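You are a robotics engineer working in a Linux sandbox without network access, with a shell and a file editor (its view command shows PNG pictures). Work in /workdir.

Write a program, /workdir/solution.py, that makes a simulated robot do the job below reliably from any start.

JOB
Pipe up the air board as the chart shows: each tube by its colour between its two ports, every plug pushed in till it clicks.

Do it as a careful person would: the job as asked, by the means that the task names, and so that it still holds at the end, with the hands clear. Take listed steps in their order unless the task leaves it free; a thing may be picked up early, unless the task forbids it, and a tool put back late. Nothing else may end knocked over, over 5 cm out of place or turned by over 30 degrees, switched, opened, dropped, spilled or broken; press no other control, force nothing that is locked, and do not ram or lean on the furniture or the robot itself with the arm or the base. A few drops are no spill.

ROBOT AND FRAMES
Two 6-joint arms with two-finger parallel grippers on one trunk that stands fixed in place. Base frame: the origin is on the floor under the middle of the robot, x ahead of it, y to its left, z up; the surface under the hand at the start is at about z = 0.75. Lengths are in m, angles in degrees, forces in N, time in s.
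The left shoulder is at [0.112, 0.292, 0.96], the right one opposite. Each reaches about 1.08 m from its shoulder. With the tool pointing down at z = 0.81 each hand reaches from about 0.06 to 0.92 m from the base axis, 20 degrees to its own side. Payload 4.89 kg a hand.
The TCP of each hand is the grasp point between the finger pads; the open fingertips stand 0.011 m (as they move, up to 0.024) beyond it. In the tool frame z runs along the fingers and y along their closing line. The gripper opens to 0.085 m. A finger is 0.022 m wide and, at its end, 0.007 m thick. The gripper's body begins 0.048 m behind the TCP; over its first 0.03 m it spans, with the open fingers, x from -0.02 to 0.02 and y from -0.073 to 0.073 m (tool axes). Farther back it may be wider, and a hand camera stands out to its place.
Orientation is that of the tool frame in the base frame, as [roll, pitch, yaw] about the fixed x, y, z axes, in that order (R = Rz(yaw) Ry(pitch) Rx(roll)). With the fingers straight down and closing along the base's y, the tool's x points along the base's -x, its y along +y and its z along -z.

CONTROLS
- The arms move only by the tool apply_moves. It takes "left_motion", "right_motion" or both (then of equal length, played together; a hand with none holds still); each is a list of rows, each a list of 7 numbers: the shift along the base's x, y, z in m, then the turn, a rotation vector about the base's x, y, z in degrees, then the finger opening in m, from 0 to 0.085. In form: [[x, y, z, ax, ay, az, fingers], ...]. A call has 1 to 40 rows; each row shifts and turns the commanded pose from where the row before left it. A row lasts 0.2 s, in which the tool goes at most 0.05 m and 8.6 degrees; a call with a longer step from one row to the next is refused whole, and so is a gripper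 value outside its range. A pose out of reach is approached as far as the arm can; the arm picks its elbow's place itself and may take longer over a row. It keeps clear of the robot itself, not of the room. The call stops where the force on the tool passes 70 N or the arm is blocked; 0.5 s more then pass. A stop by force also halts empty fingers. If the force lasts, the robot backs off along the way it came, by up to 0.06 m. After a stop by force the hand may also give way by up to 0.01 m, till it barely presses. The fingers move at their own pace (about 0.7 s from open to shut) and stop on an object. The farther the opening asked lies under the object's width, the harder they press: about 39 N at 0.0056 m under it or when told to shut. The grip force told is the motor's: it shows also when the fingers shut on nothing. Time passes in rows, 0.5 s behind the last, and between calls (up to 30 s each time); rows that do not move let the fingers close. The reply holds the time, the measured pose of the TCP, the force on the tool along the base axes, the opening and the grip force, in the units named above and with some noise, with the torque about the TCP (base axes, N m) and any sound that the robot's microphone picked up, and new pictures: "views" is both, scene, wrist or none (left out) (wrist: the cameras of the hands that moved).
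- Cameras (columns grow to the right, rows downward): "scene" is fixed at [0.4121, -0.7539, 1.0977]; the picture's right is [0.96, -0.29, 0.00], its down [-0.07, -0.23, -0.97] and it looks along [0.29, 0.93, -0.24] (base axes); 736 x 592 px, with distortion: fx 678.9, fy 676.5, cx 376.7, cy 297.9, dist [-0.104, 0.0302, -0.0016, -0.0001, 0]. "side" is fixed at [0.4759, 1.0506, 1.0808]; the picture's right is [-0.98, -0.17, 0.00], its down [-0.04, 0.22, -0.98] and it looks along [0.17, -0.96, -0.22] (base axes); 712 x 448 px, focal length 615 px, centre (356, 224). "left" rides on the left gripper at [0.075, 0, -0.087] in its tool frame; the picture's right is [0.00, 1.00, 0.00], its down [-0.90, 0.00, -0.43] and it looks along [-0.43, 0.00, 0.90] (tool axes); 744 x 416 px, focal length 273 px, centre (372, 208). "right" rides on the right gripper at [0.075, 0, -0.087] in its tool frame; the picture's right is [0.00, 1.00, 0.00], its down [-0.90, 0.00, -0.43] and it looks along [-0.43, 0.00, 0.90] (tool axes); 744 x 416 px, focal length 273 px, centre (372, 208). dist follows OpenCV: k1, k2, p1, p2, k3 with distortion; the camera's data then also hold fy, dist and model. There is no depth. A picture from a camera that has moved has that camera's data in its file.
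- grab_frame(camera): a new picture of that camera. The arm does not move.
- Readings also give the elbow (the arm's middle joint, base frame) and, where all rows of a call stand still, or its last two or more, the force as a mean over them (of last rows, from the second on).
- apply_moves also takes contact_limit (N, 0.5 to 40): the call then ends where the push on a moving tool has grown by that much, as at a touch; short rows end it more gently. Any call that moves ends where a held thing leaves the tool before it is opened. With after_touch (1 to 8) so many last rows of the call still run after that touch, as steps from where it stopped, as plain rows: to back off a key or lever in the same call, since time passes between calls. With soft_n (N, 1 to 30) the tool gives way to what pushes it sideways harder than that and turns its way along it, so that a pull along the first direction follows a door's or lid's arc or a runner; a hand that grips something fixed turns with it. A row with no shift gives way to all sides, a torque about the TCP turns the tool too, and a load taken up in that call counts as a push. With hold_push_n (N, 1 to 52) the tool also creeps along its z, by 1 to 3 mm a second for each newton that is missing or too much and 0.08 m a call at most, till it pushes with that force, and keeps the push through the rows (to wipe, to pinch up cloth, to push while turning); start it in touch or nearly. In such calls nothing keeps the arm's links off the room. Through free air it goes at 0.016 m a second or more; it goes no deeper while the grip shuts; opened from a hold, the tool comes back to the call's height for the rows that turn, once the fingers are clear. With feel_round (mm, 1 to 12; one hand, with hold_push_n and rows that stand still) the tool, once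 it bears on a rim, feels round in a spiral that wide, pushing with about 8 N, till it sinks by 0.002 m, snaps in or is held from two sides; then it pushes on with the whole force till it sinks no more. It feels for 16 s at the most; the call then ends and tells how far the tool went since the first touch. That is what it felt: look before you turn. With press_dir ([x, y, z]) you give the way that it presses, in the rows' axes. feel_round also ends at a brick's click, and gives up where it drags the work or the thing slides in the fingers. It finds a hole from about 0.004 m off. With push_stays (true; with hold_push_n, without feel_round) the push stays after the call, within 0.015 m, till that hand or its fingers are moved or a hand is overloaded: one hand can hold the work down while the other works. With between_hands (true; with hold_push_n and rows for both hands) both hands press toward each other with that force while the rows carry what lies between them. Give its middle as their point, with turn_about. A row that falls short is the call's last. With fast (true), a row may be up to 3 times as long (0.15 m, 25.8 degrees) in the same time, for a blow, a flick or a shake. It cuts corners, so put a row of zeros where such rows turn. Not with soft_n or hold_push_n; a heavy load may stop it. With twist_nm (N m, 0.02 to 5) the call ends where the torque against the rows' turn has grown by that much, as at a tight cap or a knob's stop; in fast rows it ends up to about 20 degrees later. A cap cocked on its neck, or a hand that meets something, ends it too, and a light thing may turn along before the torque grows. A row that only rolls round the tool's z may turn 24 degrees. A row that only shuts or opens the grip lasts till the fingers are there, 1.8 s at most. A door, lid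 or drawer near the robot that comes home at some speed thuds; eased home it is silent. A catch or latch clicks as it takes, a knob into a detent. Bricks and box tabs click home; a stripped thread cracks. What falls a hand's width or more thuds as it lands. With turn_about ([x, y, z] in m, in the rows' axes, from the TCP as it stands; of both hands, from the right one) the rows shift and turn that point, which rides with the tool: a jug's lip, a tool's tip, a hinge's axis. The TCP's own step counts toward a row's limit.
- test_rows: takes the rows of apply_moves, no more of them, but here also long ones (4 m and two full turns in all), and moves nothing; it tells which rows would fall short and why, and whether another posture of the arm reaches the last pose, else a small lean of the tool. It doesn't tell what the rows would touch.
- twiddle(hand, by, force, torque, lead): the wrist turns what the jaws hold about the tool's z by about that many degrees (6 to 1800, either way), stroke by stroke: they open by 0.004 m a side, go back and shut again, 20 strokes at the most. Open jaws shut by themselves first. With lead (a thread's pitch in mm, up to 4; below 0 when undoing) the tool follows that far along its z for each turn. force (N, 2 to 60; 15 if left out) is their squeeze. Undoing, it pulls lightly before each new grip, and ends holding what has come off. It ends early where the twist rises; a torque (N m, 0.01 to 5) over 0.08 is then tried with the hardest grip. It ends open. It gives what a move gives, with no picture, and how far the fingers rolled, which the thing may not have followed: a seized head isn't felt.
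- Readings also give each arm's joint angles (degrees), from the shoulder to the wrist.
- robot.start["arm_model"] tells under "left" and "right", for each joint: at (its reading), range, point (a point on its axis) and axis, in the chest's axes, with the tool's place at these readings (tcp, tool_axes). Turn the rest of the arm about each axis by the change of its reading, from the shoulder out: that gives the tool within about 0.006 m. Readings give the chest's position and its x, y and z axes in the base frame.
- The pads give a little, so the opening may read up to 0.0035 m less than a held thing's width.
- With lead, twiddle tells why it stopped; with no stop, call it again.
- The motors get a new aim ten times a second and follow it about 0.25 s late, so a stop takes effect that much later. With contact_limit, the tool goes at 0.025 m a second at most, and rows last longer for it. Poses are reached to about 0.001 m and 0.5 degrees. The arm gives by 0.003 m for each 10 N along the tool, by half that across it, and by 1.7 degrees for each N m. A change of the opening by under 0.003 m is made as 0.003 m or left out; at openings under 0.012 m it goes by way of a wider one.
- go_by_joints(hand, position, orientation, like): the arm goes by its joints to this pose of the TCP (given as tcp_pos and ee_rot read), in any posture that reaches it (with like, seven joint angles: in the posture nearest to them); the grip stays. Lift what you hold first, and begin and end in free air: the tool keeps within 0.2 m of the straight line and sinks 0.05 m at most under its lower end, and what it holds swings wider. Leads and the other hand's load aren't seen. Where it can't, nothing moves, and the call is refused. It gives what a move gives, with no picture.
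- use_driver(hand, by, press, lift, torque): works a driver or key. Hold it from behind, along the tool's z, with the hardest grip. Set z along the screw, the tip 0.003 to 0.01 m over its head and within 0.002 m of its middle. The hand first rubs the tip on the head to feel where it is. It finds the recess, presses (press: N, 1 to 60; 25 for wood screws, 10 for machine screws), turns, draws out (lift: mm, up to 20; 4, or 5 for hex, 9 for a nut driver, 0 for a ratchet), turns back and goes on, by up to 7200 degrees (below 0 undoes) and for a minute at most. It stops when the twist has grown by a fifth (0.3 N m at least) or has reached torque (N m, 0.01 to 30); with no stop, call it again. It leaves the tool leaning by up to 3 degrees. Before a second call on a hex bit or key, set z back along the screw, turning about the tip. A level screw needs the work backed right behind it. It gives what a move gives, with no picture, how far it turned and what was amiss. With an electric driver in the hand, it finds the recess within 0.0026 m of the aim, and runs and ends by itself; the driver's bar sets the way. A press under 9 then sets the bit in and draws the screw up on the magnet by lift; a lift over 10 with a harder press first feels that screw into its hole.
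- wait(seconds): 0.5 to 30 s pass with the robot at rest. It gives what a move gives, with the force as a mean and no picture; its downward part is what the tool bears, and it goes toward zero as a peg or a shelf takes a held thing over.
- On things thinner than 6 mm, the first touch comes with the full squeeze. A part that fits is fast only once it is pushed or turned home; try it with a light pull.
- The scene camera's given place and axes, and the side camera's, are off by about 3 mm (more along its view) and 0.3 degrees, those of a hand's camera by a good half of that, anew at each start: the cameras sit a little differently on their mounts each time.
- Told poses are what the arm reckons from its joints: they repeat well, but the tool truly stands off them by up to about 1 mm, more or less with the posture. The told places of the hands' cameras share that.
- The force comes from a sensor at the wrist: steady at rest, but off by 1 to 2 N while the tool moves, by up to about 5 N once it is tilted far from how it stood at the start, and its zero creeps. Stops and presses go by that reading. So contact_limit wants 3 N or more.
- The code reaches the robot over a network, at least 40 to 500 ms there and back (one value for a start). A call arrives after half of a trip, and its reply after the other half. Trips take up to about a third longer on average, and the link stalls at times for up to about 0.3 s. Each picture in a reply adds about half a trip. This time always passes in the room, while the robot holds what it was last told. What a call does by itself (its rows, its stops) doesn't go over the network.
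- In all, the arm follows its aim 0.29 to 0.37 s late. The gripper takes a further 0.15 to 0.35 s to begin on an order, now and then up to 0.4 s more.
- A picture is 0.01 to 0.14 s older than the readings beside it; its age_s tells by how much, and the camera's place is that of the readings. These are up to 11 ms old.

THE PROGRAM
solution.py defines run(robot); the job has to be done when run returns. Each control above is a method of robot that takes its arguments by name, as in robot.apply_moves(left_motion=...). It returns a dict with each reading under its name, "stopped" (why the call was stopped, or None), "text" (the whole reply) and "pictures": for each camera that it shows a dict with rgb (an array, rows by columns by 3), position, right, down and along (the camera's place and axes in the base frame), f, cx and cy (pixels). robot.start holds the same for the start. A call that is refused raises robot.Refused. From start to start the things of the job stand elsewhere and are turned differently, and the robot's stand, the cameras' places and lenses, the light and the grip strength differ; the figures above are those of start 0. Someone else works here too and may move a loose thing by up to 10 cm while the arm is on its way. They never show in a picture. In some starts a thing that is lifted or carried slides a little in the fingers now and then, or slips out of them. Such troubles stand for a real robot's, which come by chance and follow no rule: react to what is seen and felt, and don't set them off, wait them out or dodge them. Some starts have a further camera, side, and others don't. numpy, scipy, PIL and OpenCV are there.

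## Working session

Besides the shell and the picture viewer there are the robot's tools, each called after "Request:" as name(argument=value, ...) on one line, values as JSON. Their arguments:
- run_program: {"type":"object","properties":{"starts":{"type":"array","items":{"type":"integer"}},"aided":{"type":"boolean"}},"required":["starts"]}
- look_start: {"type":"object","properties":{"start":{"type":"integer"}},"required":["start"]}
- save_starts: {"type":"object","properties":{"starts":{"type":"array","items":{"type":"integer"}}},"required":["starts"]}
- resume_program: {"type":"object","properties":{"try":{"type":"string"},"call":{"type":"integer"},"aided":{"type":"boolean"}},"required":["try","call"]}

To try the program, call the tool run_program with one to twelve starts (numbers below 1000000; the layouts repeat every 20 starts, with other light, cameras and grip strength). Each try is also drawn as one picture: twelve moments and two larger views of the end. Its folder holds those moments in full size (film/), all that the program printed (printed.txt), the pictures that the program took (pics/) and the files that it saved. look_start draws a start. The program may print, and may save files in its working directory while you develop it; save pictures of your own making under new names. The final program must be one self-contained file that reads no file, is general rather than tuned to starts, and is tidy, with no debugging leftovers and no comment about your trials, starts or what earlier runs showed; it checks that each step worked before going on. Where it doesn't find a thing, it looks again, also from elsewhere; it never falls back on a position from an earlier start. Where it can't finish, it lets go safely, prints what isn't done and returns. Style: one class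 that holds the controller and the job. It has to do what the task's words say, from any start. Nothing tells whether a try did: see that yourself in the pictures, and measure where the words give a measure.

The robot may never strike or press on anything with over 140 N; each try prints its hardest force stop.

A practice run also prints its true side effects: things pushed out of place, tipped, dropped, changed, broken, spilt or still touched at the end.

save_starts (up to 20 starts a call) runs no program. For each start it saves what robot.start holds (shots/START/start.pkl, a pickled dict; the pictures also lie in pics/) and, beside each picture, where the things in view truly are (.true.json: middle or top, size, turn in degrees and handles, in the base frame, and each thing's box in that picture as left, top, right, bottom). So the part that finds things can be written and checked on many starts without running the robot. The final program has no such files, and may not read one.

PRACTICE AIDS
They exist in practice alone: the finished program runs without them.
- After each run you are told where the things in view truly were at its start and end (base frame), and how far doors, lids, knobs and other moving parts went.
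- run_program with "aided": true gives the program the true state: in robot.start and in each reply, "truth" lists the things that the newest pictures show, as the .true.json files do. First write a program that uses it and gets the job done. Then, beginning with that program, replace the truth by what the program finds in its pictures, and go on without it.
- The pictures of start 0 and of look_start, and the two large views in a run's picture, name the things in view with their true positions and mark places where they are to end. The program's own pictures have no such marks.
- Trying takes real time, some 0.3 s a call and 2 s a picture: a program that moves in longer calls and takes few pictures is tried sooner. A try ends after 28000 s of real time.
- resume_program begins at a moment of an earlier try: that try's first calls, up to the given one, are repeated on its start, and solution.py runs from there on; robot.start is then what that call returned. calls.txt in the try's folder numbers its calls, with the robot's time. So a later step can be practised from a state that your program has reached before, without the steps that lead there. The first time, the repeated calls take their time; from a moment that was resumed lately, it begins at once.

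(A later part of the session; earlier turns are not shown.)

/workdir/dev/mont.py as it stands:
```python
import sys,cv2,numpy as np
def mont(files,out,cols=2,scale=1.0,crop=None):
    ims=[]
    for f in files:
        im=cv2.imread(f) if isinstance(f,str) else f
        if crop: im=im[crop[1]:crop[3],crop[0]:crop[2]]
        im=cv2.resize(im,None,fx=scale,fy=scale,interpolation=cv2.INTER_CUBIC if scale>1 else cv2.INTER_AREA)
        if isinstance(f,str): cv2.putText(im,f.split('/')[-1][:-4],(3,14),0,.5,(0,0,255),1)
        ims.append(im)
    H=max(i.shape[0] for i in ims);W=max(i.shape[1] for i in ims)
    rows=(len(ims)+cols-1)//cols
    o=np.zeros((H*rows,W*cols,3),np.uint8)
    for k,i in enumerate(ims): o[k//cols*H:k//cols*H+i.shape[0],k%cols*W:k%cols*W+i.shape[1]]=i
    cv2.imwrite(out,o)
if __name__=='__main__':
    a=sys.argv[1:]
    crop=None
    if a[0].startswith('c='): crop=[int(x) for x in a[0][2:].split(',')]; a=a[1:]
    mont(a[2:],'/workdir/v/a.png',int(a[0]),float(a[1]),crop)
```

View /workdir/v/a.png

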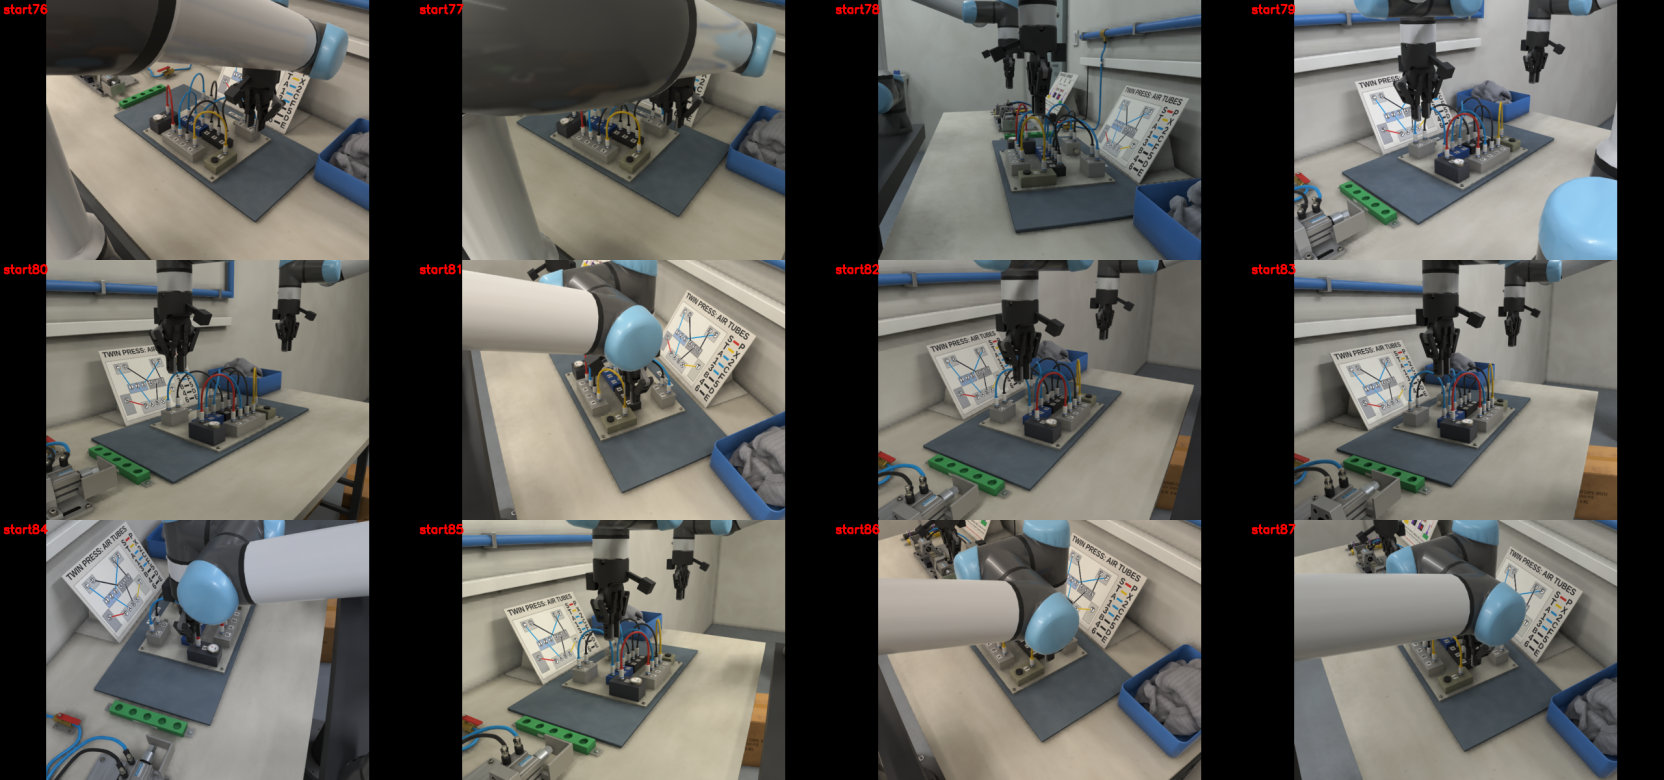

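```bash
cd /workdir && python3 - <<'E'
import glob,sys,cv2,numpy as np
sys.path.insert(0,'dev')
from mont import mont
ds=sorted(glob.glob('runs/035_*'))
for part,(a,b) in enumerate(((0,6),(6,12))):
    ims=[]
    for d in ds[a:b]:
        for h in ('left','right'):
            f=sorted(glob.glob(d+f'/pics/*_{h}.png'))[-1]
            im=cv2.imread(f)
            crop=im[20:260,300:640] if h=='left' else im[20:260,104:444]
            crop=cv2.resize(crop,None,fx=1.4,fy=1.4,interpolation=cv2.INTER_CUBIC)
            cv2.putText(crop,d[-7:]+' '+h,(5,16),0,.5,(0,0,255),1)
            ims.append(crop)
    mont(ims,f'/workdir/v/end{part}.png',4,1.0)
E
```

```text
(no output)
```

View /workdir/v/end0.png

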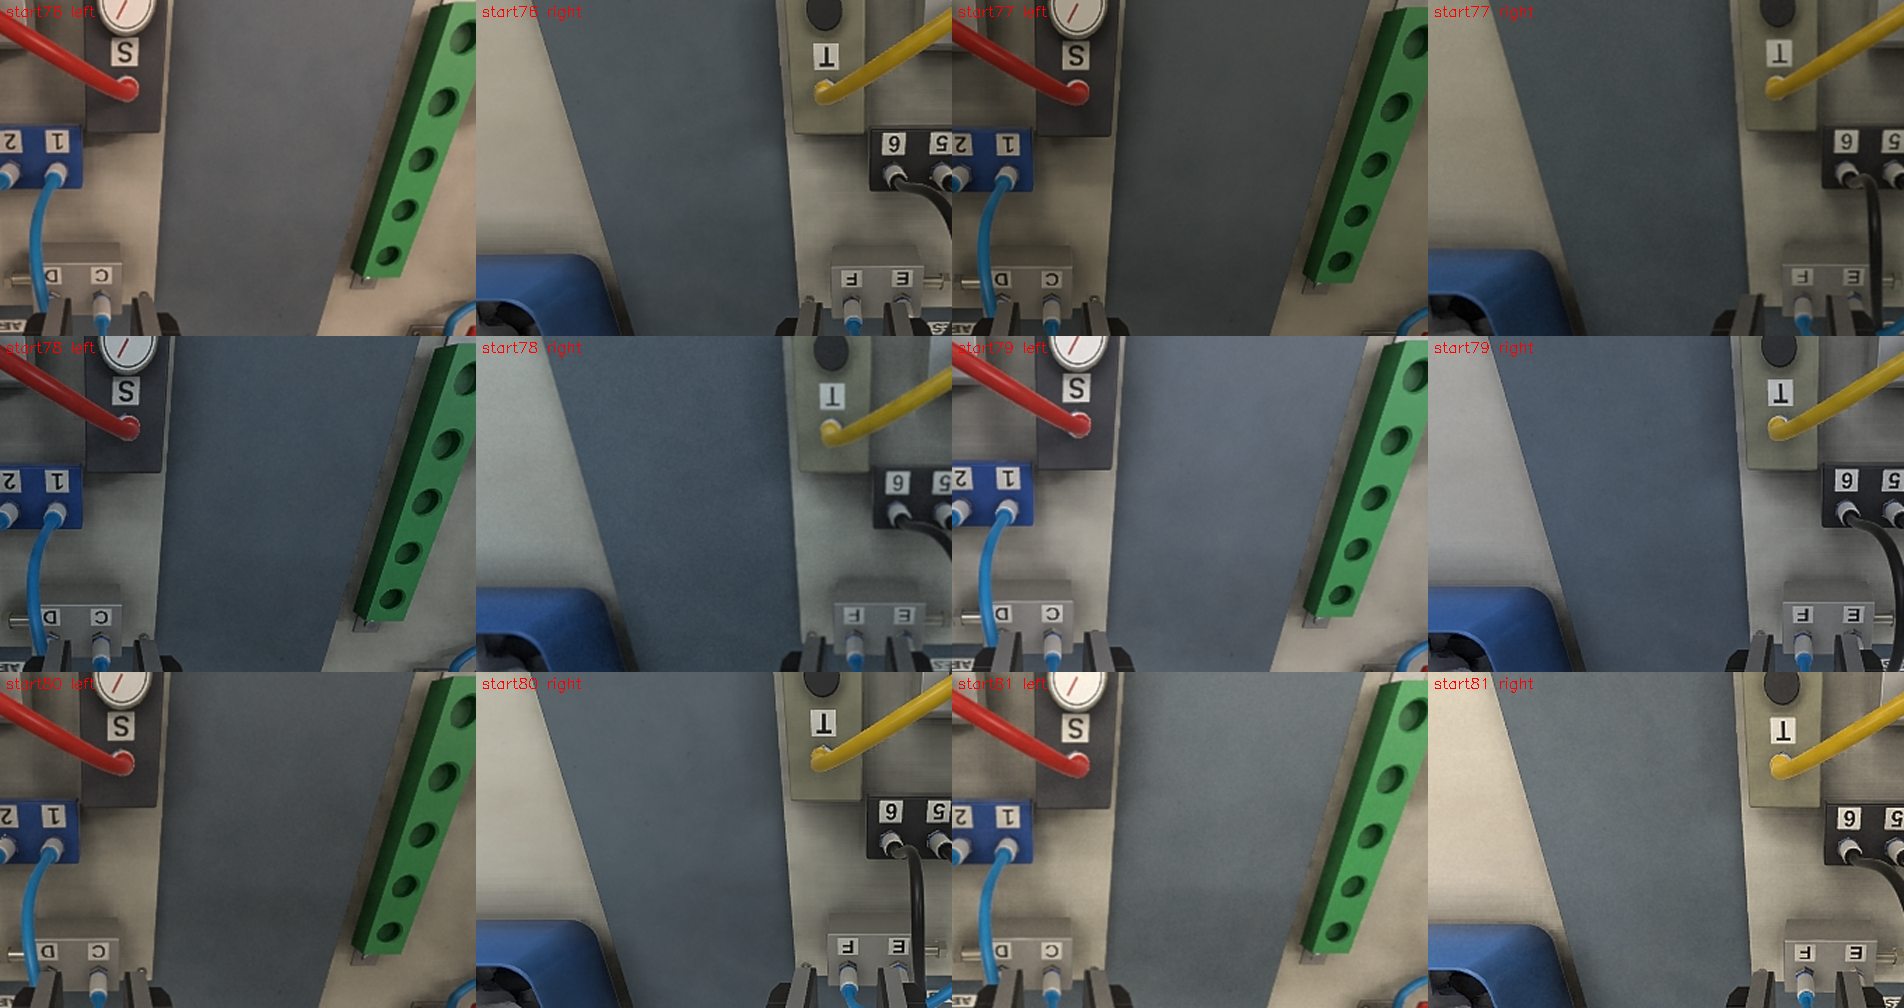

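```bash
cd /workdir && python3 - <<'E'
import glob,sys,cv2,numpy as np
sys.path.insert(0,'dev')
from mont import mont
ds=sorted(glob.glob('runs/035_*'))
for part,(a,b) in enumerate(((0,6),(6,12))):
    ims=[]
    for d in ds[a:b]:
        for h in ('left','right'):
            f=sorted(glob.glob(d+f'/pics/*_{h}.png'))[-1]
            im=cv2.imread(f)
            crop=im[0:290,110:430] if h=='left' else im[0:290,314:634]
            crop=cv2.resize(crop,None,fx=1.45,fy=1.45,interpolation=cv2.INTER_CUBIC)
            cv2.putText(crop,d[-7:]+' '+h,(5,16),0,.5,(0,0,255),1)
            ims.append(crop)
    mont(ims,f'/workdir/v/end{part}.png',4,1.0)
E
```

```text
(no output)
```

View /workdir/v/end0.png

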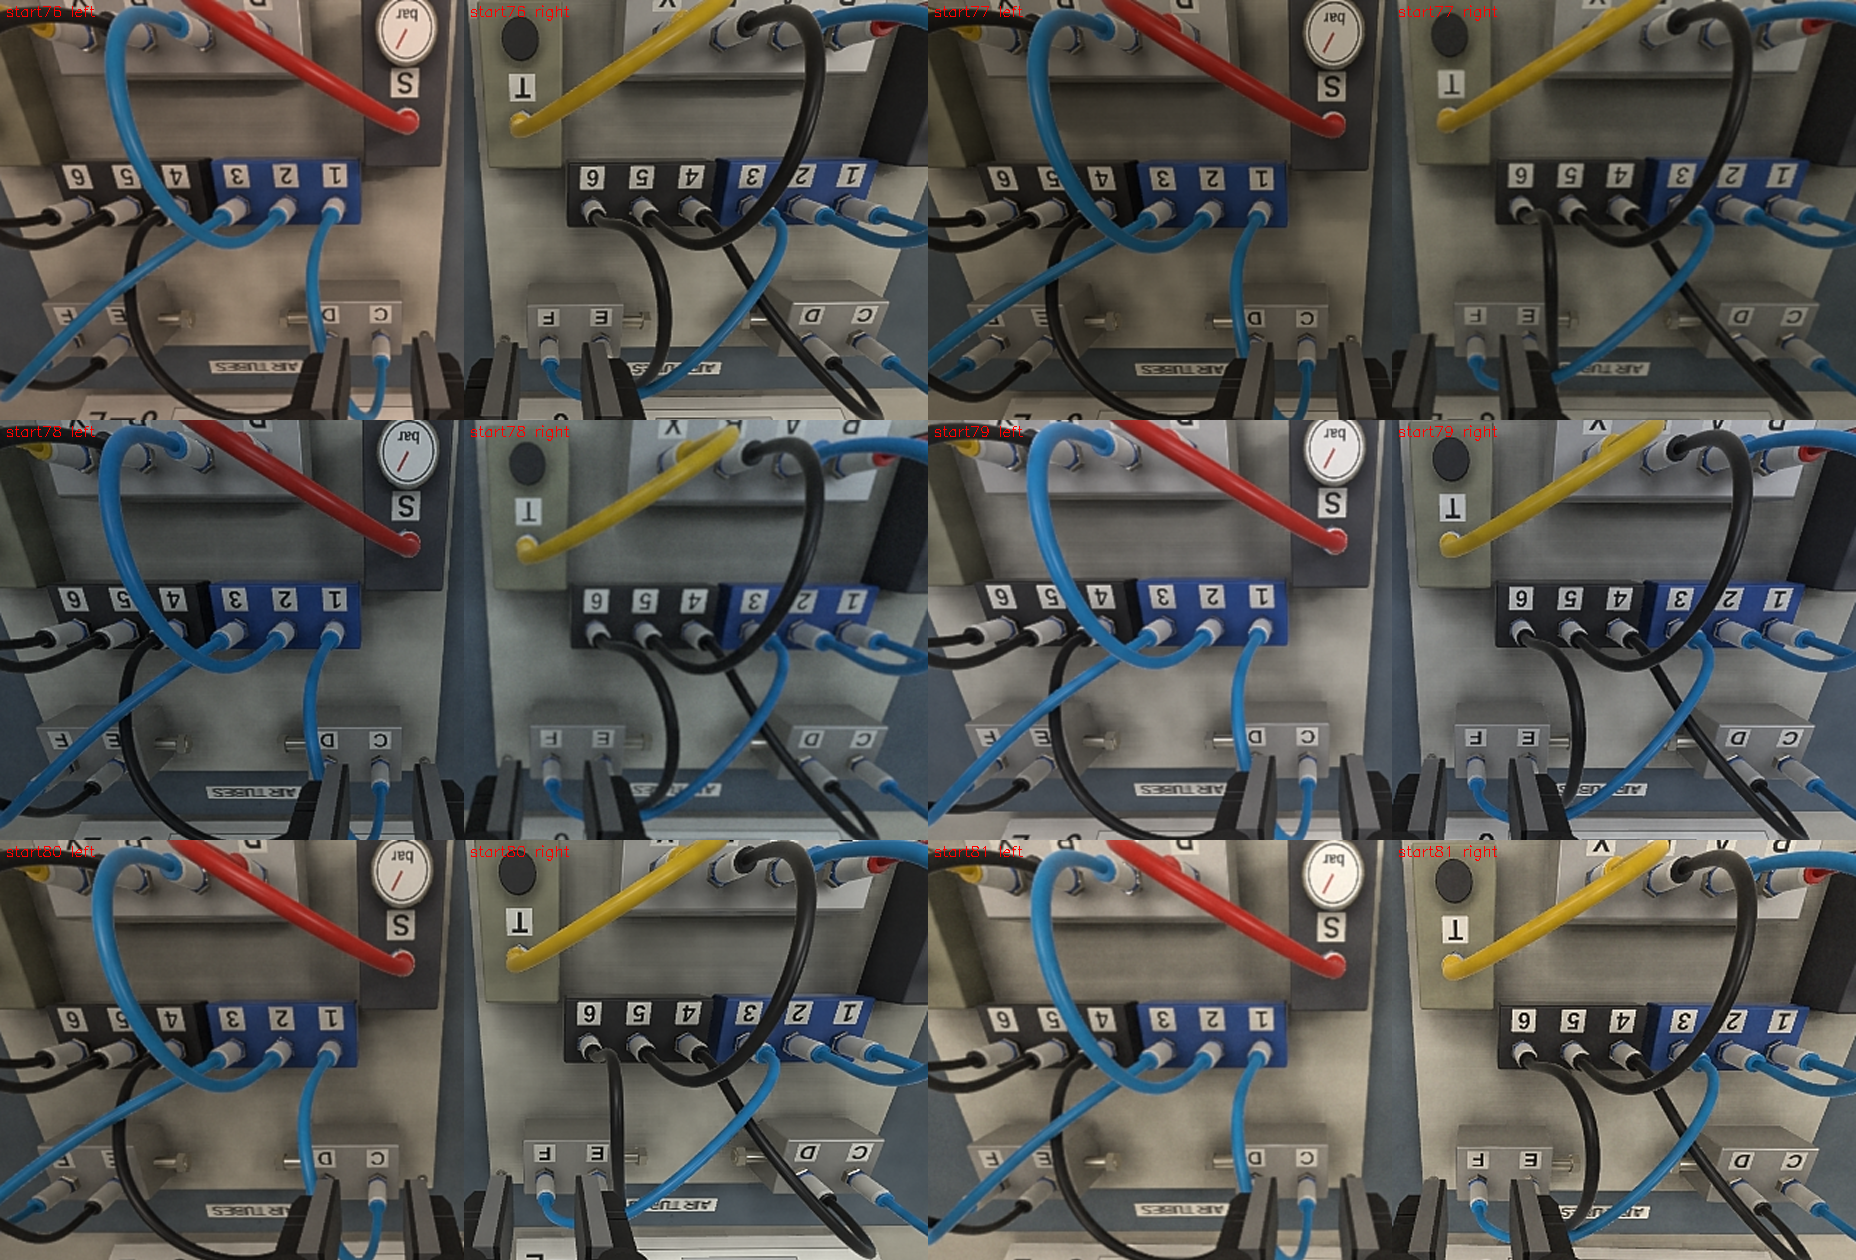

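View /workdir/v/end1.png

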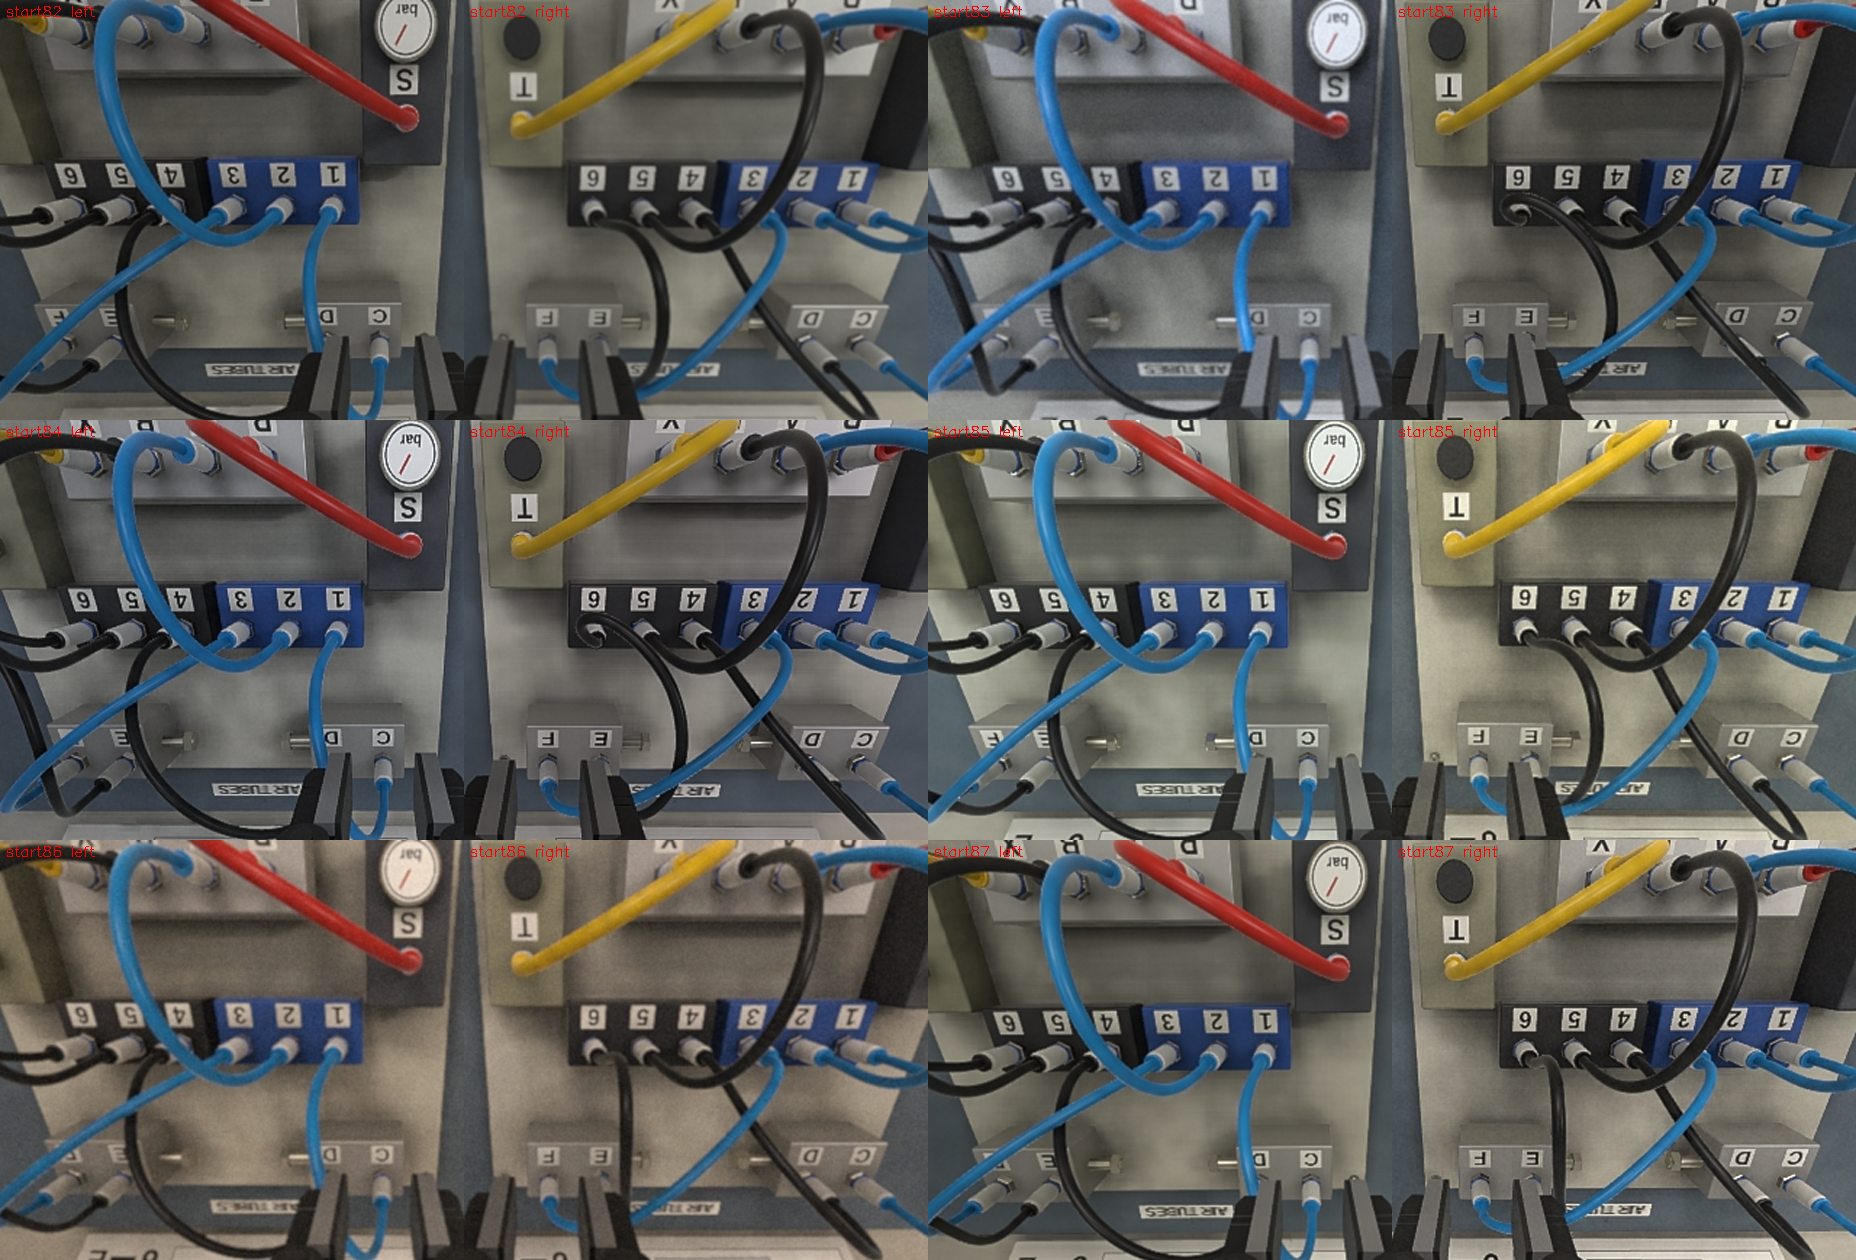

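Request:
run_program(starts=[88,89,90,91,92,93,94,95,96,97,98,99])

```text
start 88: the program ran to its end; ended at 856 s after 415 calls; force stops 0; side effects: none; picture: runs/036_start88/film.png
truly, at the start (base frame, m): red air tube middle [0.625, 0.213, 0.763]; red tube plug middle [0.479, 0.213, 0.765], turned -90.0 degrees; red tube plug middle [0.771, 0.213, 0.765], turned -90.0 degrees; yellow air tube middle [0.625, -0.273, 0.763]; yellow tube plug middle [0.479, -0.273, 0.765], turned -90.0 degrees; yellow tube plug middle [0.771, -0.273, 0.765], turned -90.0 degrees; blue air tube middle [0.625, -0.193, 0.763]; blue tube plug middle [0.479, -0.193, 0.765], turned -90.0 degrees; blue tube plug middle [0.771, -0.193, 0.765], turned -90.0 degrees; blue air tube middle [0.625, 0.293, 0.763]; blue tube plug middle [0.479, 0.293, 0.765], turned -90.0 degrees; blue tube plug middle [0.771, 0.293, 0.765], turned -90.0 degrees; blue air tube middle [0.625, 0.333, 0.763]; blue tube plug middle [0.479, 0.333, 0.765], turned -90.0 degrees; blue tube plug middle [0.771, 0.333, 0.765], turned -90.0 degrees; black air tube middle [0.625, -0.233, 0.763]
truly, at the end (base frame, m): red air tube middle [0.533, 0.1, 0.897]; red tube plug middle [0.555, 0.145, 0.826], turned -153.0 degrees; red tube plug middle [0.51, 0.061, 0.815], turned 113.0 degrees; yellow air tube middle [0.535, -0.083, 0.889]; yellow tube plug middle [0.556, -0.125, 0.81], turned 22.0 degrees; yellow tube plug middle [0.51, -0.041, 0.815], turned 112.0 degrees; blue air tube middle [0.656, -0.04, 0.882]; blue tube plug middle [0.71, -0.11, 0.825], turned 18.0 degrees; blue tube plug middle [0.61, 0.031, 0.809], turned 113.0 degrees; blue air tube middle [0.658, 0.112, 0.892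]; blue tube plug middle [0.711, 0.13, 0.825], turned -158.0 degrees; blue tube plug middle [0.61, 0.099, 0.809], turned 113.0 degrees; blue air tube middle [0.564, 0.046, 0.887]; blue tube plug middle [0.51, 0.027, 0.815], turned -68.0 degrees; blue tube plug middle [0.611, 0.065, 0.809], turned 115.0 degrees; black air tube middle [0.564, -0.026, 0.888]
every tube is in

start 89: the program ran to its end; ended at 814 s after 411 calls; force stops 0; side effects: none; picture: runs/036_start89/film.png
truly, at the start (base frame, m): red air tube middle [0.625, 0.263, 0.763]; red tube plug middle [0.479, 0.263, 0.765], turned -90.0 degrees; red tube plug middle [0.771, 0.263, 0.765], turned -90.0 degrees; yellow air tube middle [0.625, -0.223, 0.763]; yellow tube plug middle [0.479, -0.223, 0.765], turned -90.0 degrees; yellow tube plug middle [0.771, -0.223, 0.765], turned -90.0 degrees; blue air tube middle [0.625, -0.143, 0.763]; blue tube plug middle [0.479, -0.143, 0.765], turned -90.0 degrees; blue tube plug middle [0.771, -0.143, 0.765], turned -90.0 degrees; blue air tube middle [0.625, 0.343, 0.763]; blue tube plug middle [0.479, 0.343, 0.765], turned -90.0 degrees; blue tube plug middle [0.771, 0.343, 0.765], turned -90.0 degrees; blue air tube middle [0.625, 0.383, 0.763]; blue tube plug middle [0.479, 0.383, 0.765], turned -90.0 degrees; blue tube plug middle [0.771, 0.383, 0.765], turned -90.0 degrees; black air tube middle [0.625, -0.183, 0.763]
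truly, at the end (base frame, m): red air tube middle [0.533, 0.15, 0.897]; red tube plug middle [0.555, 0.195, 0.825], turned -150.0 degrees; red tube plug middle [0.51, 0.111, 0.815], turned 111.0 degrees; yellow air tube middle [0.534, -0.033, 0.889]; yellow tube plug middle [0.555, -0.075, 0.81], turned 24.0 degrees; yellow tube plug middle [0.51, 0.009, 0.816], turned 112.0 degrees; blue air tube middle [0.66, 0.011, 0.883]; blue tube plug middle [0.71, -0.06, 0.825], turned 17.0 degrees; blue tube plug middle [0.61, 0.08, 0.809], turned 114.0 degrees; blue air tube middle [0.658, 0.161, 0.892]; blue tube plug middle [0.71, 0.18, 0.824], turned -159.0 degrees; blue tube plug middle [0.61, 0.149, 0.809], turned 113.0 degrees; blue air tube middle [0.563, 0.096, 0.887]; blue tube plug middle [0.51, 0.077, 0.815], turned -66.0 degrees; blue tube plug middle [0.61, 0.115, 0.809], turned 114.0 degrees; black air tube middle [0.666, 0.084, 0.887]
every tube is in

start 90: the program ran to its end; ended at 845 s after 410 calls; force stops 1, the hardest at 70 N; side effects: none; picture: runs/036_start90/film.png
truly, at the start (base frame, m): red air tube middle [0.675, 0.163, 0.763]; red tube plug middle [0.529, 0.163, 0.765], turned -90.0 degrees; red tube plug middle [0.821, 0.163, 0.765], turned -90.0 degrees; yellow air tube middle [0.675, -0.323, 0.763]; yellow tube plug middle [0.529, -0.323, 0.765], turned -90.0 degrees; yellow tube plug middle [0.821, -0.323, 0.765], turned -90.0 degrees; blue air tube middle [0.675, -0.243, 0.763]; blue tube plug middle [0.529, -0.243, 0.765], turned -90.0 degrees; blue tube plug middle [0.821, -0.243, 0.765], turned -90.0 degrees; blue air tube middle [0.675, 0.243, 0.763]; blue tube plug middle [0.529, 0.243,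 0.765], turned -90.0 degrees; blue tube plug middle [0.821, 0.243, 0.765], turned -90.0 degrees; blue air tube middle [0.675, 0.283, 0.763]; blue tube plug middle [0.529, 0.283, 0.765], turned -90.0 degrees; blue tube plug middle [0.821, 0.283, 0.765], turned -90.0 degrees; black air tube middle [0.675, -0.283, 0.763]
truly, at the end (base frame, m): red air tube middle [0.583, 0.05, 0.897]; red tube plug middle [0.605, 0.095, 0.825], turned -154.0 degrees; red tube plug middle [0.56, 0.011, 0.815], turned 110.0 degrees; yellow air tube middle [0.584, -0.133, 0.889]; yellow tube plug middle [0.605, -0.175, 0.81], turned 23.0 degrees; yellow tube plug middle [0.56, -0.091, 0.816], turned 111.0 degrees; blue air tube middle [0.711, -0.088, 0.883]; blue tube plug middle [0.76, -0.159, 0.825], turned 22.0 degrees; blue tube plug middle [0.661, -0.019, 0.809], turned 115.0 degrees; blue air tube middle [0.708, 0.061, 0.892]; blue tube plug middle [0.76, 0.08, 0.824], turned -159.0 degrees; blue tube plug middle [0.66, 0.049, 0.809], turned 113.0 degrees; blue air tube middle [0.613, -0.004, 0.887]; blue tube plug middle [0.56, -0.023, 0.815], turned -66.0 degrees; blue tube plug middle [0.66, 0.015, 0.808], turned 113.0 degrees; black air tube middle [0.697, -0.122, 0.891]
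every tube is in

start 91: the program ran to its end; ended at 912 s after 401 calls; force stops 0; side effects: none; picture: runs/036_start91/film.png
truly, at the start (base frame, m): red air tube middle [0.675, 0.213, 0.763]; red tube plug middle [0.529, 0.213, 0.765], turned -90.0 degrees; red tube plug middle [0.821, 0.213, 0.765], turned -90.0 degrees; yellow air tube middle [0.675, -0.273, 0.763]; yellow tube plug middle [0.529, -0.273, 0.765], turned -90.0 degrees; yellow tube plug middle [0.821, -0.273, 0.765], turned -90.0 degrees; blue air tube middle [0.675, -0.193, 0.763]; blue tube plug middle [0.529, -0.193, 0.765], turned -90.0 degrees; blue tube plug middle [0.821, -0.193, 0.765], turned -90.0 degrees; blue air tube middle [0.675, 0.293, 0.763]; blue tube plug middle [0.529, 0.293, 0.765], turned -90.0 degrees; blue tube plug middle [0.821, 0.293, 0.765], turned -90.0 degrees; blue air tube middle [0.675, 0.333, 0.763]; blue tube plug middle [0.529, 0.333, 0.765], turned -90.0 degrees; blue tube plug middle [0.821, 0.333, 0.765], turned -90.0 degrees; black air tube middle [0.675, -0.233, 0.763]
truly, at the end (base frame, m): red air tube middle [0.583, 0.1, 0.897]; red tube plug middle [0.606, 0.145, 0.825], turned -155.0 degrees; red tube plug middle [0.561, 0.061, 0.815], turned 110.0 degrees; yellow air tube middle [0.585, -0.083, 0.889]; yellow tube plug middle [0.606, -0.125, 0.81], turned 23.0 degrees; yellow tube plug middle [0.56, -0.041, 0.815], turned 111.0 degrees; blue air tube middle [0.71, -0.039, 0.883]; blue tube plug middle [0.76, -0.109, 0.825], turned 19.0 degrees; blue tube plug middle [0.661, 0.031, 0.809], turned 113.0 degrees; blue air tube middle [0.708, 0.111, 0.892]; blue tube plug middle [0.761, 0.13, 0.825], turned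 -158.0 degrees; blue tube plug middle [0.66, 0.099, 0.809], turned 112.0 degrees; blue air tube middle [0.613, 0.046, 0.887]; blue tube plug middle [0.56, 0.027, 0.816], turned -67.0 degrees; blue tube plug middle [0.661, 0.065, 0.808], turned 115.0 degrees; black air tube middle [0.695, -0.068, 0.89]
every tube is in

start 92: the program ran to its end; ended at 865 s after 402 calls; force stops 0; side effects: none; picture: runs/036_start92/film.png
truly, at the start (base frame, m): red air tube middle [0.625, 0.213, 0.763]; red tube plug middle [0.479, 0.213, 0.765], turned -90.0 degrees; red tube plug middle [0.771, 0.213, 0.765], turned -90.0 degrees; yellow air tube middle [0.625, -0.273, 0.763]; yellow tube plug middle [0.479, -0.273, 0.765], turned -90.0 degrees; yellow tube plug middle [0.771, -0.273, 0.765], turned -90.0 degrees; blue air tube middle [0.625, -0.193, 0.763]; blue tube plug middle [0.479, -0.193, 0.765], turned -90.0 degrees; blue tube plug middle [0.771, -0.193, 0.765], turned -90.0 degrees; blue air tube middle [0.625, 0.293, 0.763]; blue tube plug middle [0.479, 0.293, 0.765], turned -90.0 degrees; blue tube plug middle [0.771, 0.293, 0.765], turned -90.0 degrees; blue air tube middle [0.625, 0.333, 0.763]; blue tube plug middle [0.479, 0.333, 0.765], turned -90.0 degrees; blue tube plug middle [0.771, 0.333, 0.765], turned -90.0 degrees; black air tube middle [0.625, -0.233, 0.763]
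truly, at the end (base frame, m): red air tube middle [0.533, 0.1, 0.897]; red tube plug middle [0.555, 0.145, 0.826], turned -155.0 degrees; red tube plug middle [0.51, 0.061, 0.815], turned 110.0 degrees; yellow air tube middle [0.534, -0.083, 0.889]; yellow tube plug middle [0.555, -0.125, 0.81], turned 22.0 degrees; yellow tube plug middle [0.51, -0.041, 0.816], turned 113.0 degrees; blue air tube middle [0.563, 0.046, 0.887]; blue tube plug middle [0.61, 0.065, 0.809], turned -67.0 degrees; blue tube plug middle [0.51, 0.027, 0.816], turned 116.0 degrees; blue air tube middle [0.658, 0.112, 0.892]; blue tube plug middle [0.71, 0.13, 0.825], turned -162.0 degrees; blue tube plug middle [0.61, 0.099, 0.809], turned 113.0 degrees; blue air tube middle [0.656, -0.039, 0.882]; blue tube plug middle [0.61, 0.031, 0.809], turned -68.0 degrees; blue tube plug middle [0.71, -0.11, 0.825], turned -158.0 degrees; black air tube middle [0.563, -0.026, 0.888]
every tube is in

start 93: the program ran to its end; ended at 887 s after 405 calls; force stops 0; side effects: none; picture: runs/036_start93/film.png
truly, at the start (base frame, m): red air tube middle [0.675, 0.163, 0.763]; red tube plug middle [0.529, 0.163, 0.765], turned -90.0 degrees; red tube plug middle [0.82, 0.163, 0.765], turned -90.0 degrees; yellow air tube middle [0.675, -0.323, 0.763]; yellow tube plug middle [0.53, -0.323, 0.765], turned -90.0 degrees; yellow tube plug middle [0.821, -0.323, 0.765], turned -90.0 degrees; blue air tube middle [0.675, -0.243, 0.763]; blue tube plug middle [0.53, -0.243, 0.765], turned -90.0 degrees; blue tube plug middle [0.821, -0.243, 0.765], turned -90.0 degrees; blue air tube middle [0.675, 0.243, 0.763]; blue tube plug middle [0.529, 0.243, 0.765], turned -90.0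 degrees; blue tube plug middle [0.82, 0.243, 0.765], turned -90.0 degrees; blue air tube middle [0.675, 0.283, 0.763]; blue tube plug middle [0.529, 0.283, 0.765], turned -90.0 degrees; blue tube plug middle [0.82, 0.283, 0.765], turned -90.0 degrees; black air tube middle [0.675, -0.283, 0.763]
truly, at the end (base frame, m): red air tube middle [0.583, 0.05, 0.897]; red tube plug middle [0.605, 0.095, 0.825], turned -153.0 degrees; red tube plug middle [0.56, 0.011, 0.815], turned 109.0 degrees; yellow air tube middle [0.585, -0.133, 0.889]; yellow tube plug middle [0.605, -0.175, 0.81], turned 20.0 degrees; yellow tube plug middle [0.56, -0.091, 0.816], turned 112.0 degrees; blue air tube middle [0.711, -0.088, 0.883]; blue tube plug middle [0.76, -0.159, 0.825], turned 15.0 degrees; blue tube plug middle [0.66, -0.019, 0.809], turned 114.0 degrees; blue air tube middle [0.708, 0.062, 0.892]; blue tube plug middle [0.76, 0.08, 0.825], turned -159.0 degrees; blue tube plug middle [0.66, 0.049, 0.809], turned 114.0 degrees; blue air tube middle [0.613, -0.004, 0.887]; blue tube plug middle [0.56, -0.023, 0.816], turned -67.0 degrees; blue tube plug middle [0.66, 0.015, 0.808], turned 114.0 degrees; black air tube middle [0.613, -0.076, 0.887]
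every tube is in

start 94: the program ran to its end; ended at 884 s after 407 calls; force stops 0; side effects: none; picture: runs/036_start94/film.png
truly, at the start (base frame, m): red air tube middle [0.675, 0.213, 0.763]; red tube plug middle [0.529, 0.213, 0.765], turned -90.0 degrees; red tube plug middle [0.821, 0.213, 0.765], turned -90.0 degrees; yellow air tube middle [0.675, -0.273, 0.763]; yellow tube plug middle [0.529, -0.273, 0.765], turned -90.0 degrees; yellow tube plug middle [0.821, -0.273, 0.765], turned -90.0 degrees; blue air tube middle [0.675, -0.193, 0.763]; blue tube plug middle [0.529, -0.193, 0.765], turned -90.0 degrees; blue tube plug middle [0.821, -0.193, 0.765], turned -90.0 degrees; blue air tube middle [0.675, 0.293, 0.763]; blue tube plug middle [0.529, 0.293, 0.765], turned -90.0 degrees; blue tube plug middle [0.821, 0.293, 0.765], turned -90.0 degrees; blue air tube middle [0.675, 0.333, 0.763]; blue tube plug middle [0.529, 0.333, 0.765], turned -90.0 degrees; blue tube plug middle [0.821, 0.333, 0.765], turned -90.0 degrees; black air tube middle [0.675, -0.233, 0.763]
truly, at the end (base frame, m): red air tube middle [0.583, 0.1, 0.897]; red tube plug middle [0.605, 0.145, 0.826], turned -157.0 degrees; red tube plug middle [0.56, 0.061, 0.815], turned 112.0 degrees; yellow air tube middle [0.585, -0.083, 0.889]; yellow tube plug middle [0.605, -0.125, 0.81], turned 22.0 degrees; yellow tube plug middle [0.56, -0.041, 0.815], turned 112.0 degrees; blue air tube middle [0.613, 0.046, 0.887]; blue tube plug middle [0.66, 0.065, 0.808], turned -70.0 degrees; blue tube plug middle [0.56, 0.027, 0.815], turned 115.0 degrees; blue air tube middle [0.708, 0.111, 0.892]; blue tube plug middle [0.76, 0.13, 0.824], turned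 -158.0 degrees; blue tube plug middle [0.66, 0.099, 0.809], turned 112.0 degrees; blue air tube middle [0.711, -0.039, 0.883]; blue tube plug middle [0.661, 0.031, 0.809], turned -68.0 degrees; blue tube plug middle [0.76, -0.11, 0.825], turned -158.0 degrees; black air tube middle [0.696, -0.07, 0.89]
every tube is in

start 95: the program ran to its end; ended at 844 s after 413 calls; force stops 0; side effects: none; picture: runs/036_start95/film.png
truly, at the start (base frame, m): red air tube middle [0.625, 0.213, 0.763]; red tube plug middle [0.479, 0.213, 0.765], turned -90.0 degrees; red tube plug middle [0.771, 0.213, 0.765], turned -90.0 degrees; yellow air tube middle [0.625, -0.273, 0.763]; yellow tube plug middle [0.479, -0.273, 0.765], turned -90.0 degrees; yellow tube plug middle [0.771, -0.273, 0.765], turned -90.0 degrees; blue air tube middle [0.625, -0.193, 0.763]; blue tube plug middle [0.479, -0.193, 0.765], turned -90.0 degrees; blue tube plug middle [0.771, -0.193, 0.765], turned -90.0 degrees; blue air tube middle [0.625, 0.293, 0.763]; blue tube plug middle [0.479, 0.293, 0.765], turned -90.0 degrees; blue tube plug middle [0.771, 0.293, 0.765], turned -90.0 degrees; blue air tube middle [0.625, 0.333, 0.763]; blue tube plug middle [0.479, 0.333, 0.765], turned -90.0 degrees; blue tube plug middle [0.771, 0.333, 0.765], turned -90.0 degrees; black air tube middle [0.625, -0.233, 0.763]
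truly, at the end (base frame, m): red air tube middle [0.533, 0.1, 0.897]; red tube plug middle [0.555, 0.145, 0.825], turned -157.0 degrees; red tube plug middle [0.51, 0.061, 0.815], turned 109.0 degrees; yellow air tube middle [0.535, -0.083, 0.889]; yellow tube plug middle [0.555, -0.125, 0.811], turned 23.0 degrees; yellow tube plug middle [0.51, -0.041, 0.815], turned 111.0 degrees; blue air tube middle [0.658, 0.112, 0.892]; blue tube plug middle [0.61, 0.099, 0.809], turned -69.0 degrees; blue tube plug middle [0.71, 0.13, 0.825], turned 22.0 degrees; blue air tube middle [0.563, 0.046, 0.887]; blue tube plug middle [0.51, 0.027, 0.816], turned -65.0 degrees; blue tube plug middle [0.61, 0.065, 0.808], turned 113.0 degrees; blue air tube middle [0.66, -0.039, 0.883]; blue tube plug middle [0.611, 0.031, 0.809], turned -68.0 degrees; blue tube plug middle [0.71, -0.109, 0.825], turned -157.0 degrees; black air tube middle [0.667, 0.035, 0.887]
every tube is in

start 96: the program ran to its end; ended at 884 s after 402 calls; force stops 0; side effects: none; picture: runs/036_start96/film.png
truly, at the start (base frame, m): red air tube middle [0.625, 0.213, 0.763]; red tube plug middle [0.479, 0.213, 0.765], turned -90.0 degrees; red tube plug middle [0.771, 0.213, 0.765], turned -90.0 degrees; yellow air tube middle [0.625, -0.273, 0.763]; yellow tube plug middle [0.479, -0.273, 0.765], turned -90.0 degrees; yellow tube plug middle [0.771, -0.273, 0.765], turned -90.0 degrees; blue air tube middle [0.625, -0.193, 0.763]; blue tube plug middle [0.479, -0.193, 0.765], turned -90.0 degrees; blue tube plug middle [0.771, -0.193, 0.765], turned -90.0 degrees; blue air tube middle [0.625, 0.293, 0.763]; blue tube plug middle [0.479, 0.293, 0.765], turned -90.0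 degrees; blue tube plug middle [0.771, 0.293, 0.765], turned -90.0 degrees; blue air tube middle [0.625, 0.333, 0.763]; blue tube plug middle [0.479, 0.333, 0.765], turned -90.0 degrees; blue tube plug middle [0.771, 0.333, 0.765], turned -90.0 degrees; black air tube middle [0.625, -0.233, 0.763]
truly, at the end (base frame, m): red air tube middle [0.533, 0.1, 0.897]; red tube plug middle [0.555, 0.145, 0.825], turned -156.0 degrees; red tube plug middle [0.51, 0.061, 0.815], turned 111.0 degrees; yellow air tube middle [0.534, -0.083, 0.889]; yellow tube plug middle [0.555, -0.125, 0.81], turned 23.0 degrees; yellow tube plug middle [0.51, -0.041, 0.816], turned 111.0 degrees; blue air tube middle [0.66, -0.039, 0.883]; blue tube plug middle [0.71, -0.109, 0.825], turned 18.0 degrees; blue tube plug middle [0.611, 0.031, 0.809], turned 112.0 degrees; blue air tube middle [0.658, 0.111, 0.892]; blue tube plug middle [0.71, 0.13, 0.825], turned -159.0 degrees; blue tube plug middle [0.61, 0.099, 0.809], turned 112.0 degrees; blue air tube middle [0.563, 0.046, 0.887]; blue tube plug middle [0.51, 0.027, 0.815], turned -70.0 degrees; blue tube plug middle [0.611, 0.065, 0.809], turned 113.0 degrees; black air tube middle [0.667, 0.035, 0.887]
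every tube is in

start 97: the program ran to its end; ended at 885 s after 412 calls; force stops 0; side effects: none; picture: runs/036_start97/film.png
truly, at the start (base frame, m): red air tube middle [0.625, 0.213, 0.763]; red tube plug middle [0.479, 0.213, 0.765], turned -90.0 degrees; red tube plug middle [0.771, 0.213, 0.765], turned -90.0 degrees; yellow air tube middle [0.625, -0.273, 0.763]; yellow tube plug middle [0.479, -0.273, 0.765], turned -90.0 degrees; yellow tube plug middle [0.771, -0.273, 0.765], turned -90.0 degrees; blue air tube middle [0.625, -0.193, 0.763]; blue tube plug middle [0.479, -0.193, 0.765], turned -90.0 degrees; blue tube plug middle [0.771, -0.193, 0.765], turned -90.0 degrees; blue air tube middle [0.625, 0.293, 0.763]; blue tube plug middle [0.479, 0.293, 0.765], turned -90.0 degrees; blue tube plug middle [0.771, 0.293, 0.765], turned -90.0 degrees; blue air tube middle [0.625, 0.333, 0.763]; blue tube plug middle [0.479, 0.333, 0.765], turned -90.0 degrees; blue tube plug middle [0.771, 0.333, 0.765], turned -90.0 degrees; black air tube middle [0.625, -0.233, 0.763]
truly, at the end (base frame, m): red air tube middle [0.533, 0.1, 0.897]; red tube plug middle [0.555, 0.145, 0.825], turned -157.0 degrees; red tube plug middle [0.51, 0.061, 0.815], turned 112.0 degrees; yellow air tube middle [0.534, -0.083, 0.889]; yellow tube plug middle [0.555, -0.125, 0.811], turned 23.0 degrees; yellow tube plug middle [0.51, -0.041, 0.816], turned 113.0 degrees; blue air tube middle [0.66, -0.037, 0.884]; blue tube plug middle [0.71, -0.109, 0.825], turned 19.0 degrees; blue tube plug middle [0.611, 0.03, 0.809], turned 113.0 degrees; blue air tube middle [0.658, 0.111, 0.892]; blue tube plug middle [0.71, 0.13, 0.825], turned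 -158.0 degrees; blue tube plug middle [0.61, 0.099, 0.809], turned 112.0 degrees; blue air tube middle [0.563, 0.046, 0.887]; blue tube plug middle [0.51, 0.027, 0.816], turned -67.0 degrees; blue tube plug middle [0.61, 0.065, 0.809], turned 115.0 degrees; black air tube middle [0.667, 0.034, 0.887]
every tube is in

start 98: the program ran to its end; ended at 943 s after 403 calls; force stops 0; side effects: none; picture: runs/036_start98/film.png
truly, at the start (base frame, m): red air tube middle [0.625, 0.213, 0.763]; red tube plug middle [0.479, 0.213, 0.765], turned -90.0 degrees; red tube plug middle [0.77, 0.213, 0.765], turned -90.0 degrees; yellow air tube middle [0.625, -0.273, 0.763]; yellow tube plug middle [0.48, -0.273, 0.765], turned -90.0 degrees; yellow tube plug middle [0.771, -0.273, 0.765], turned -90.0 degrees; blue air tube middle [0.625, -0.193, 0.763]; blue tube plug middle [0.48, -0.193, 0.765], turned -90.0 degrees; blue tube plug middle [0.771, -0.193, 0.765], turned -90.0 degrees; blue air tube middle [0.625, 0.293, 0.763]; blue tube plug middle [0.479, 0.293, 0.765], turned -90.0 degrees; blue tube plug middle [0.77, 0.293, 0.765], turned -90.0 degrees; blue air tube middle [0.625, 0.333, 0.763]; blue tube plug middle [0.479, 0.333, 0.765], turned -90.0 degrees; blue tube plug middle [0.77, 0.333, 0.765], turned -90.0 degrees; black air tube middle [0.625, -0.233, 0.763]
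truly, at the end (base frame, m): red air tube middle [0.533, 0.1, 0.897]; red tube plug middle [0.555, 0.145, 0.825], turned -155.0 degrees; red tube plug middle [0.51, 0.061, 0.815], turned 110.0 degrees; yellow air tube middle [0.534, -0.083, 0.889]; yellow tube plug middle [0.555, -0.125, 0.81], turned 23.0 degrees; yellow tube plug middle [0.51, -0.041, 0.816], turned 110.0 degrees; blue air tube middle [0.661, -0.037, 0.883]; blue tube plug middle [0.71, -0.109, 0.825], turned 21.0 degrees; blue tube plug middle [0.611, 0.031, 0.809], turned 113.0 degrees; blue air tube middle [0.658, 0.112, 0.892]; blue tube plug middle [0.71, 0.131, 0.825], turned -161.0 degrees; blue tube plug middle [0.61, 0.099, 0.809], turned 112.0 degrees; blue air tube middle [0.563, 0.046, 0.887]; blue tube plug middle [0.51, 0.027, 0.816], turned -67.0 degrees; blue tube plug middle [0.61, 0.065, 0.808], turned 114.0 degrees; black air tube middle [0.564, -0.025, 0.887]
every tube is in

start 99: the program ran to its end; ended at 870 s after 408 calls; force stops 0; side effects: none; picture: runs/036_start99/film.png
truly, at the start (base frame, m): red air tube middle [0.625, 0.213, 0.763]; red tube plug middle [0.479, 0.213, 0.765], turned -90.0 degrees; red tube plug middle [0.77, 0.213, 0.765], turned -90.0 degrees; yellow air tube middle [0.625, -0.273, 0.763]; yellow tube plug middle [0.48, -0.273, 0.765], turned -90.0 degrees; yellow tube plug middle [0.771, -0.273, 0.765], turned -90.0 degrees; blue air tube middle [0.625, -0.193, 0.763]; blue tube plug middle [0.48, -0.193, 0.765], turned -90.0 degrees; blue tube plug middle [0.771, -0.193, 0.765], turned -90.0 degrees; blue air tube middle [0.625, 0.293, 0.763]; blue tube plug middle [0.479, 0.293, 0.765], turned -90.0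 degrees; blue tube plug middle [0.77, 0.293, 0.765], turned -90.0 degrees; blue air tube middle [0.625, 0.333, 0.763]; blue tube plug middle [0.479, 0.333, 0.765], turned -90.0 degrees; blue tube plug middle [0.77, 0.333, 0.765], turned -90.0 degrees; black air tube middle [0.625, -0.233, 0.763]
truly, at the end (base frame, m): red air tube middle [0.533, 0.1, 0.897]; red tube plug middle [0.555, 0.145, 0.826], turned -152.0 degrees; red tube plug middle [0.51, 0.061, 0.815], turned 111.0 degrees; yellow air tube middle [0.535, -0.083, 0.889]; yellow tube plug middle [0.556, -0.125, 0.81], turned 24.0 degrees; yellow tube plug middle [0.51, -0.041, 0.815], turned 112.0 degrees; blue air tube middle [0.658, 0.112, 0.892]; blue tube plug middle [0.61, 0.099, 0.809], turned -70.0 degrees; blue tube plug middle [0.71, 0.13, 0.825], turned 24.0 degrees; blue air tube middle [0.66, -0.039, 0.883]; blue tube plug middle [0.611, 0.031, 0.809], turned -70.0 degrees; blue tube plug middle [0.71, -0.109, 0.825], turned -157.0 degrees; blue air tube middle [0.563, 0.046, 0.887]; blue tube plug middle [0.51, 0.027, 0.815], turned -68.0 degrees; blue tube plug middle [0.61, 0.065, 0.808], turned 114.0 degrees; black air tube middle [0.646, -0.068, 0.89]
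every tube is in
```

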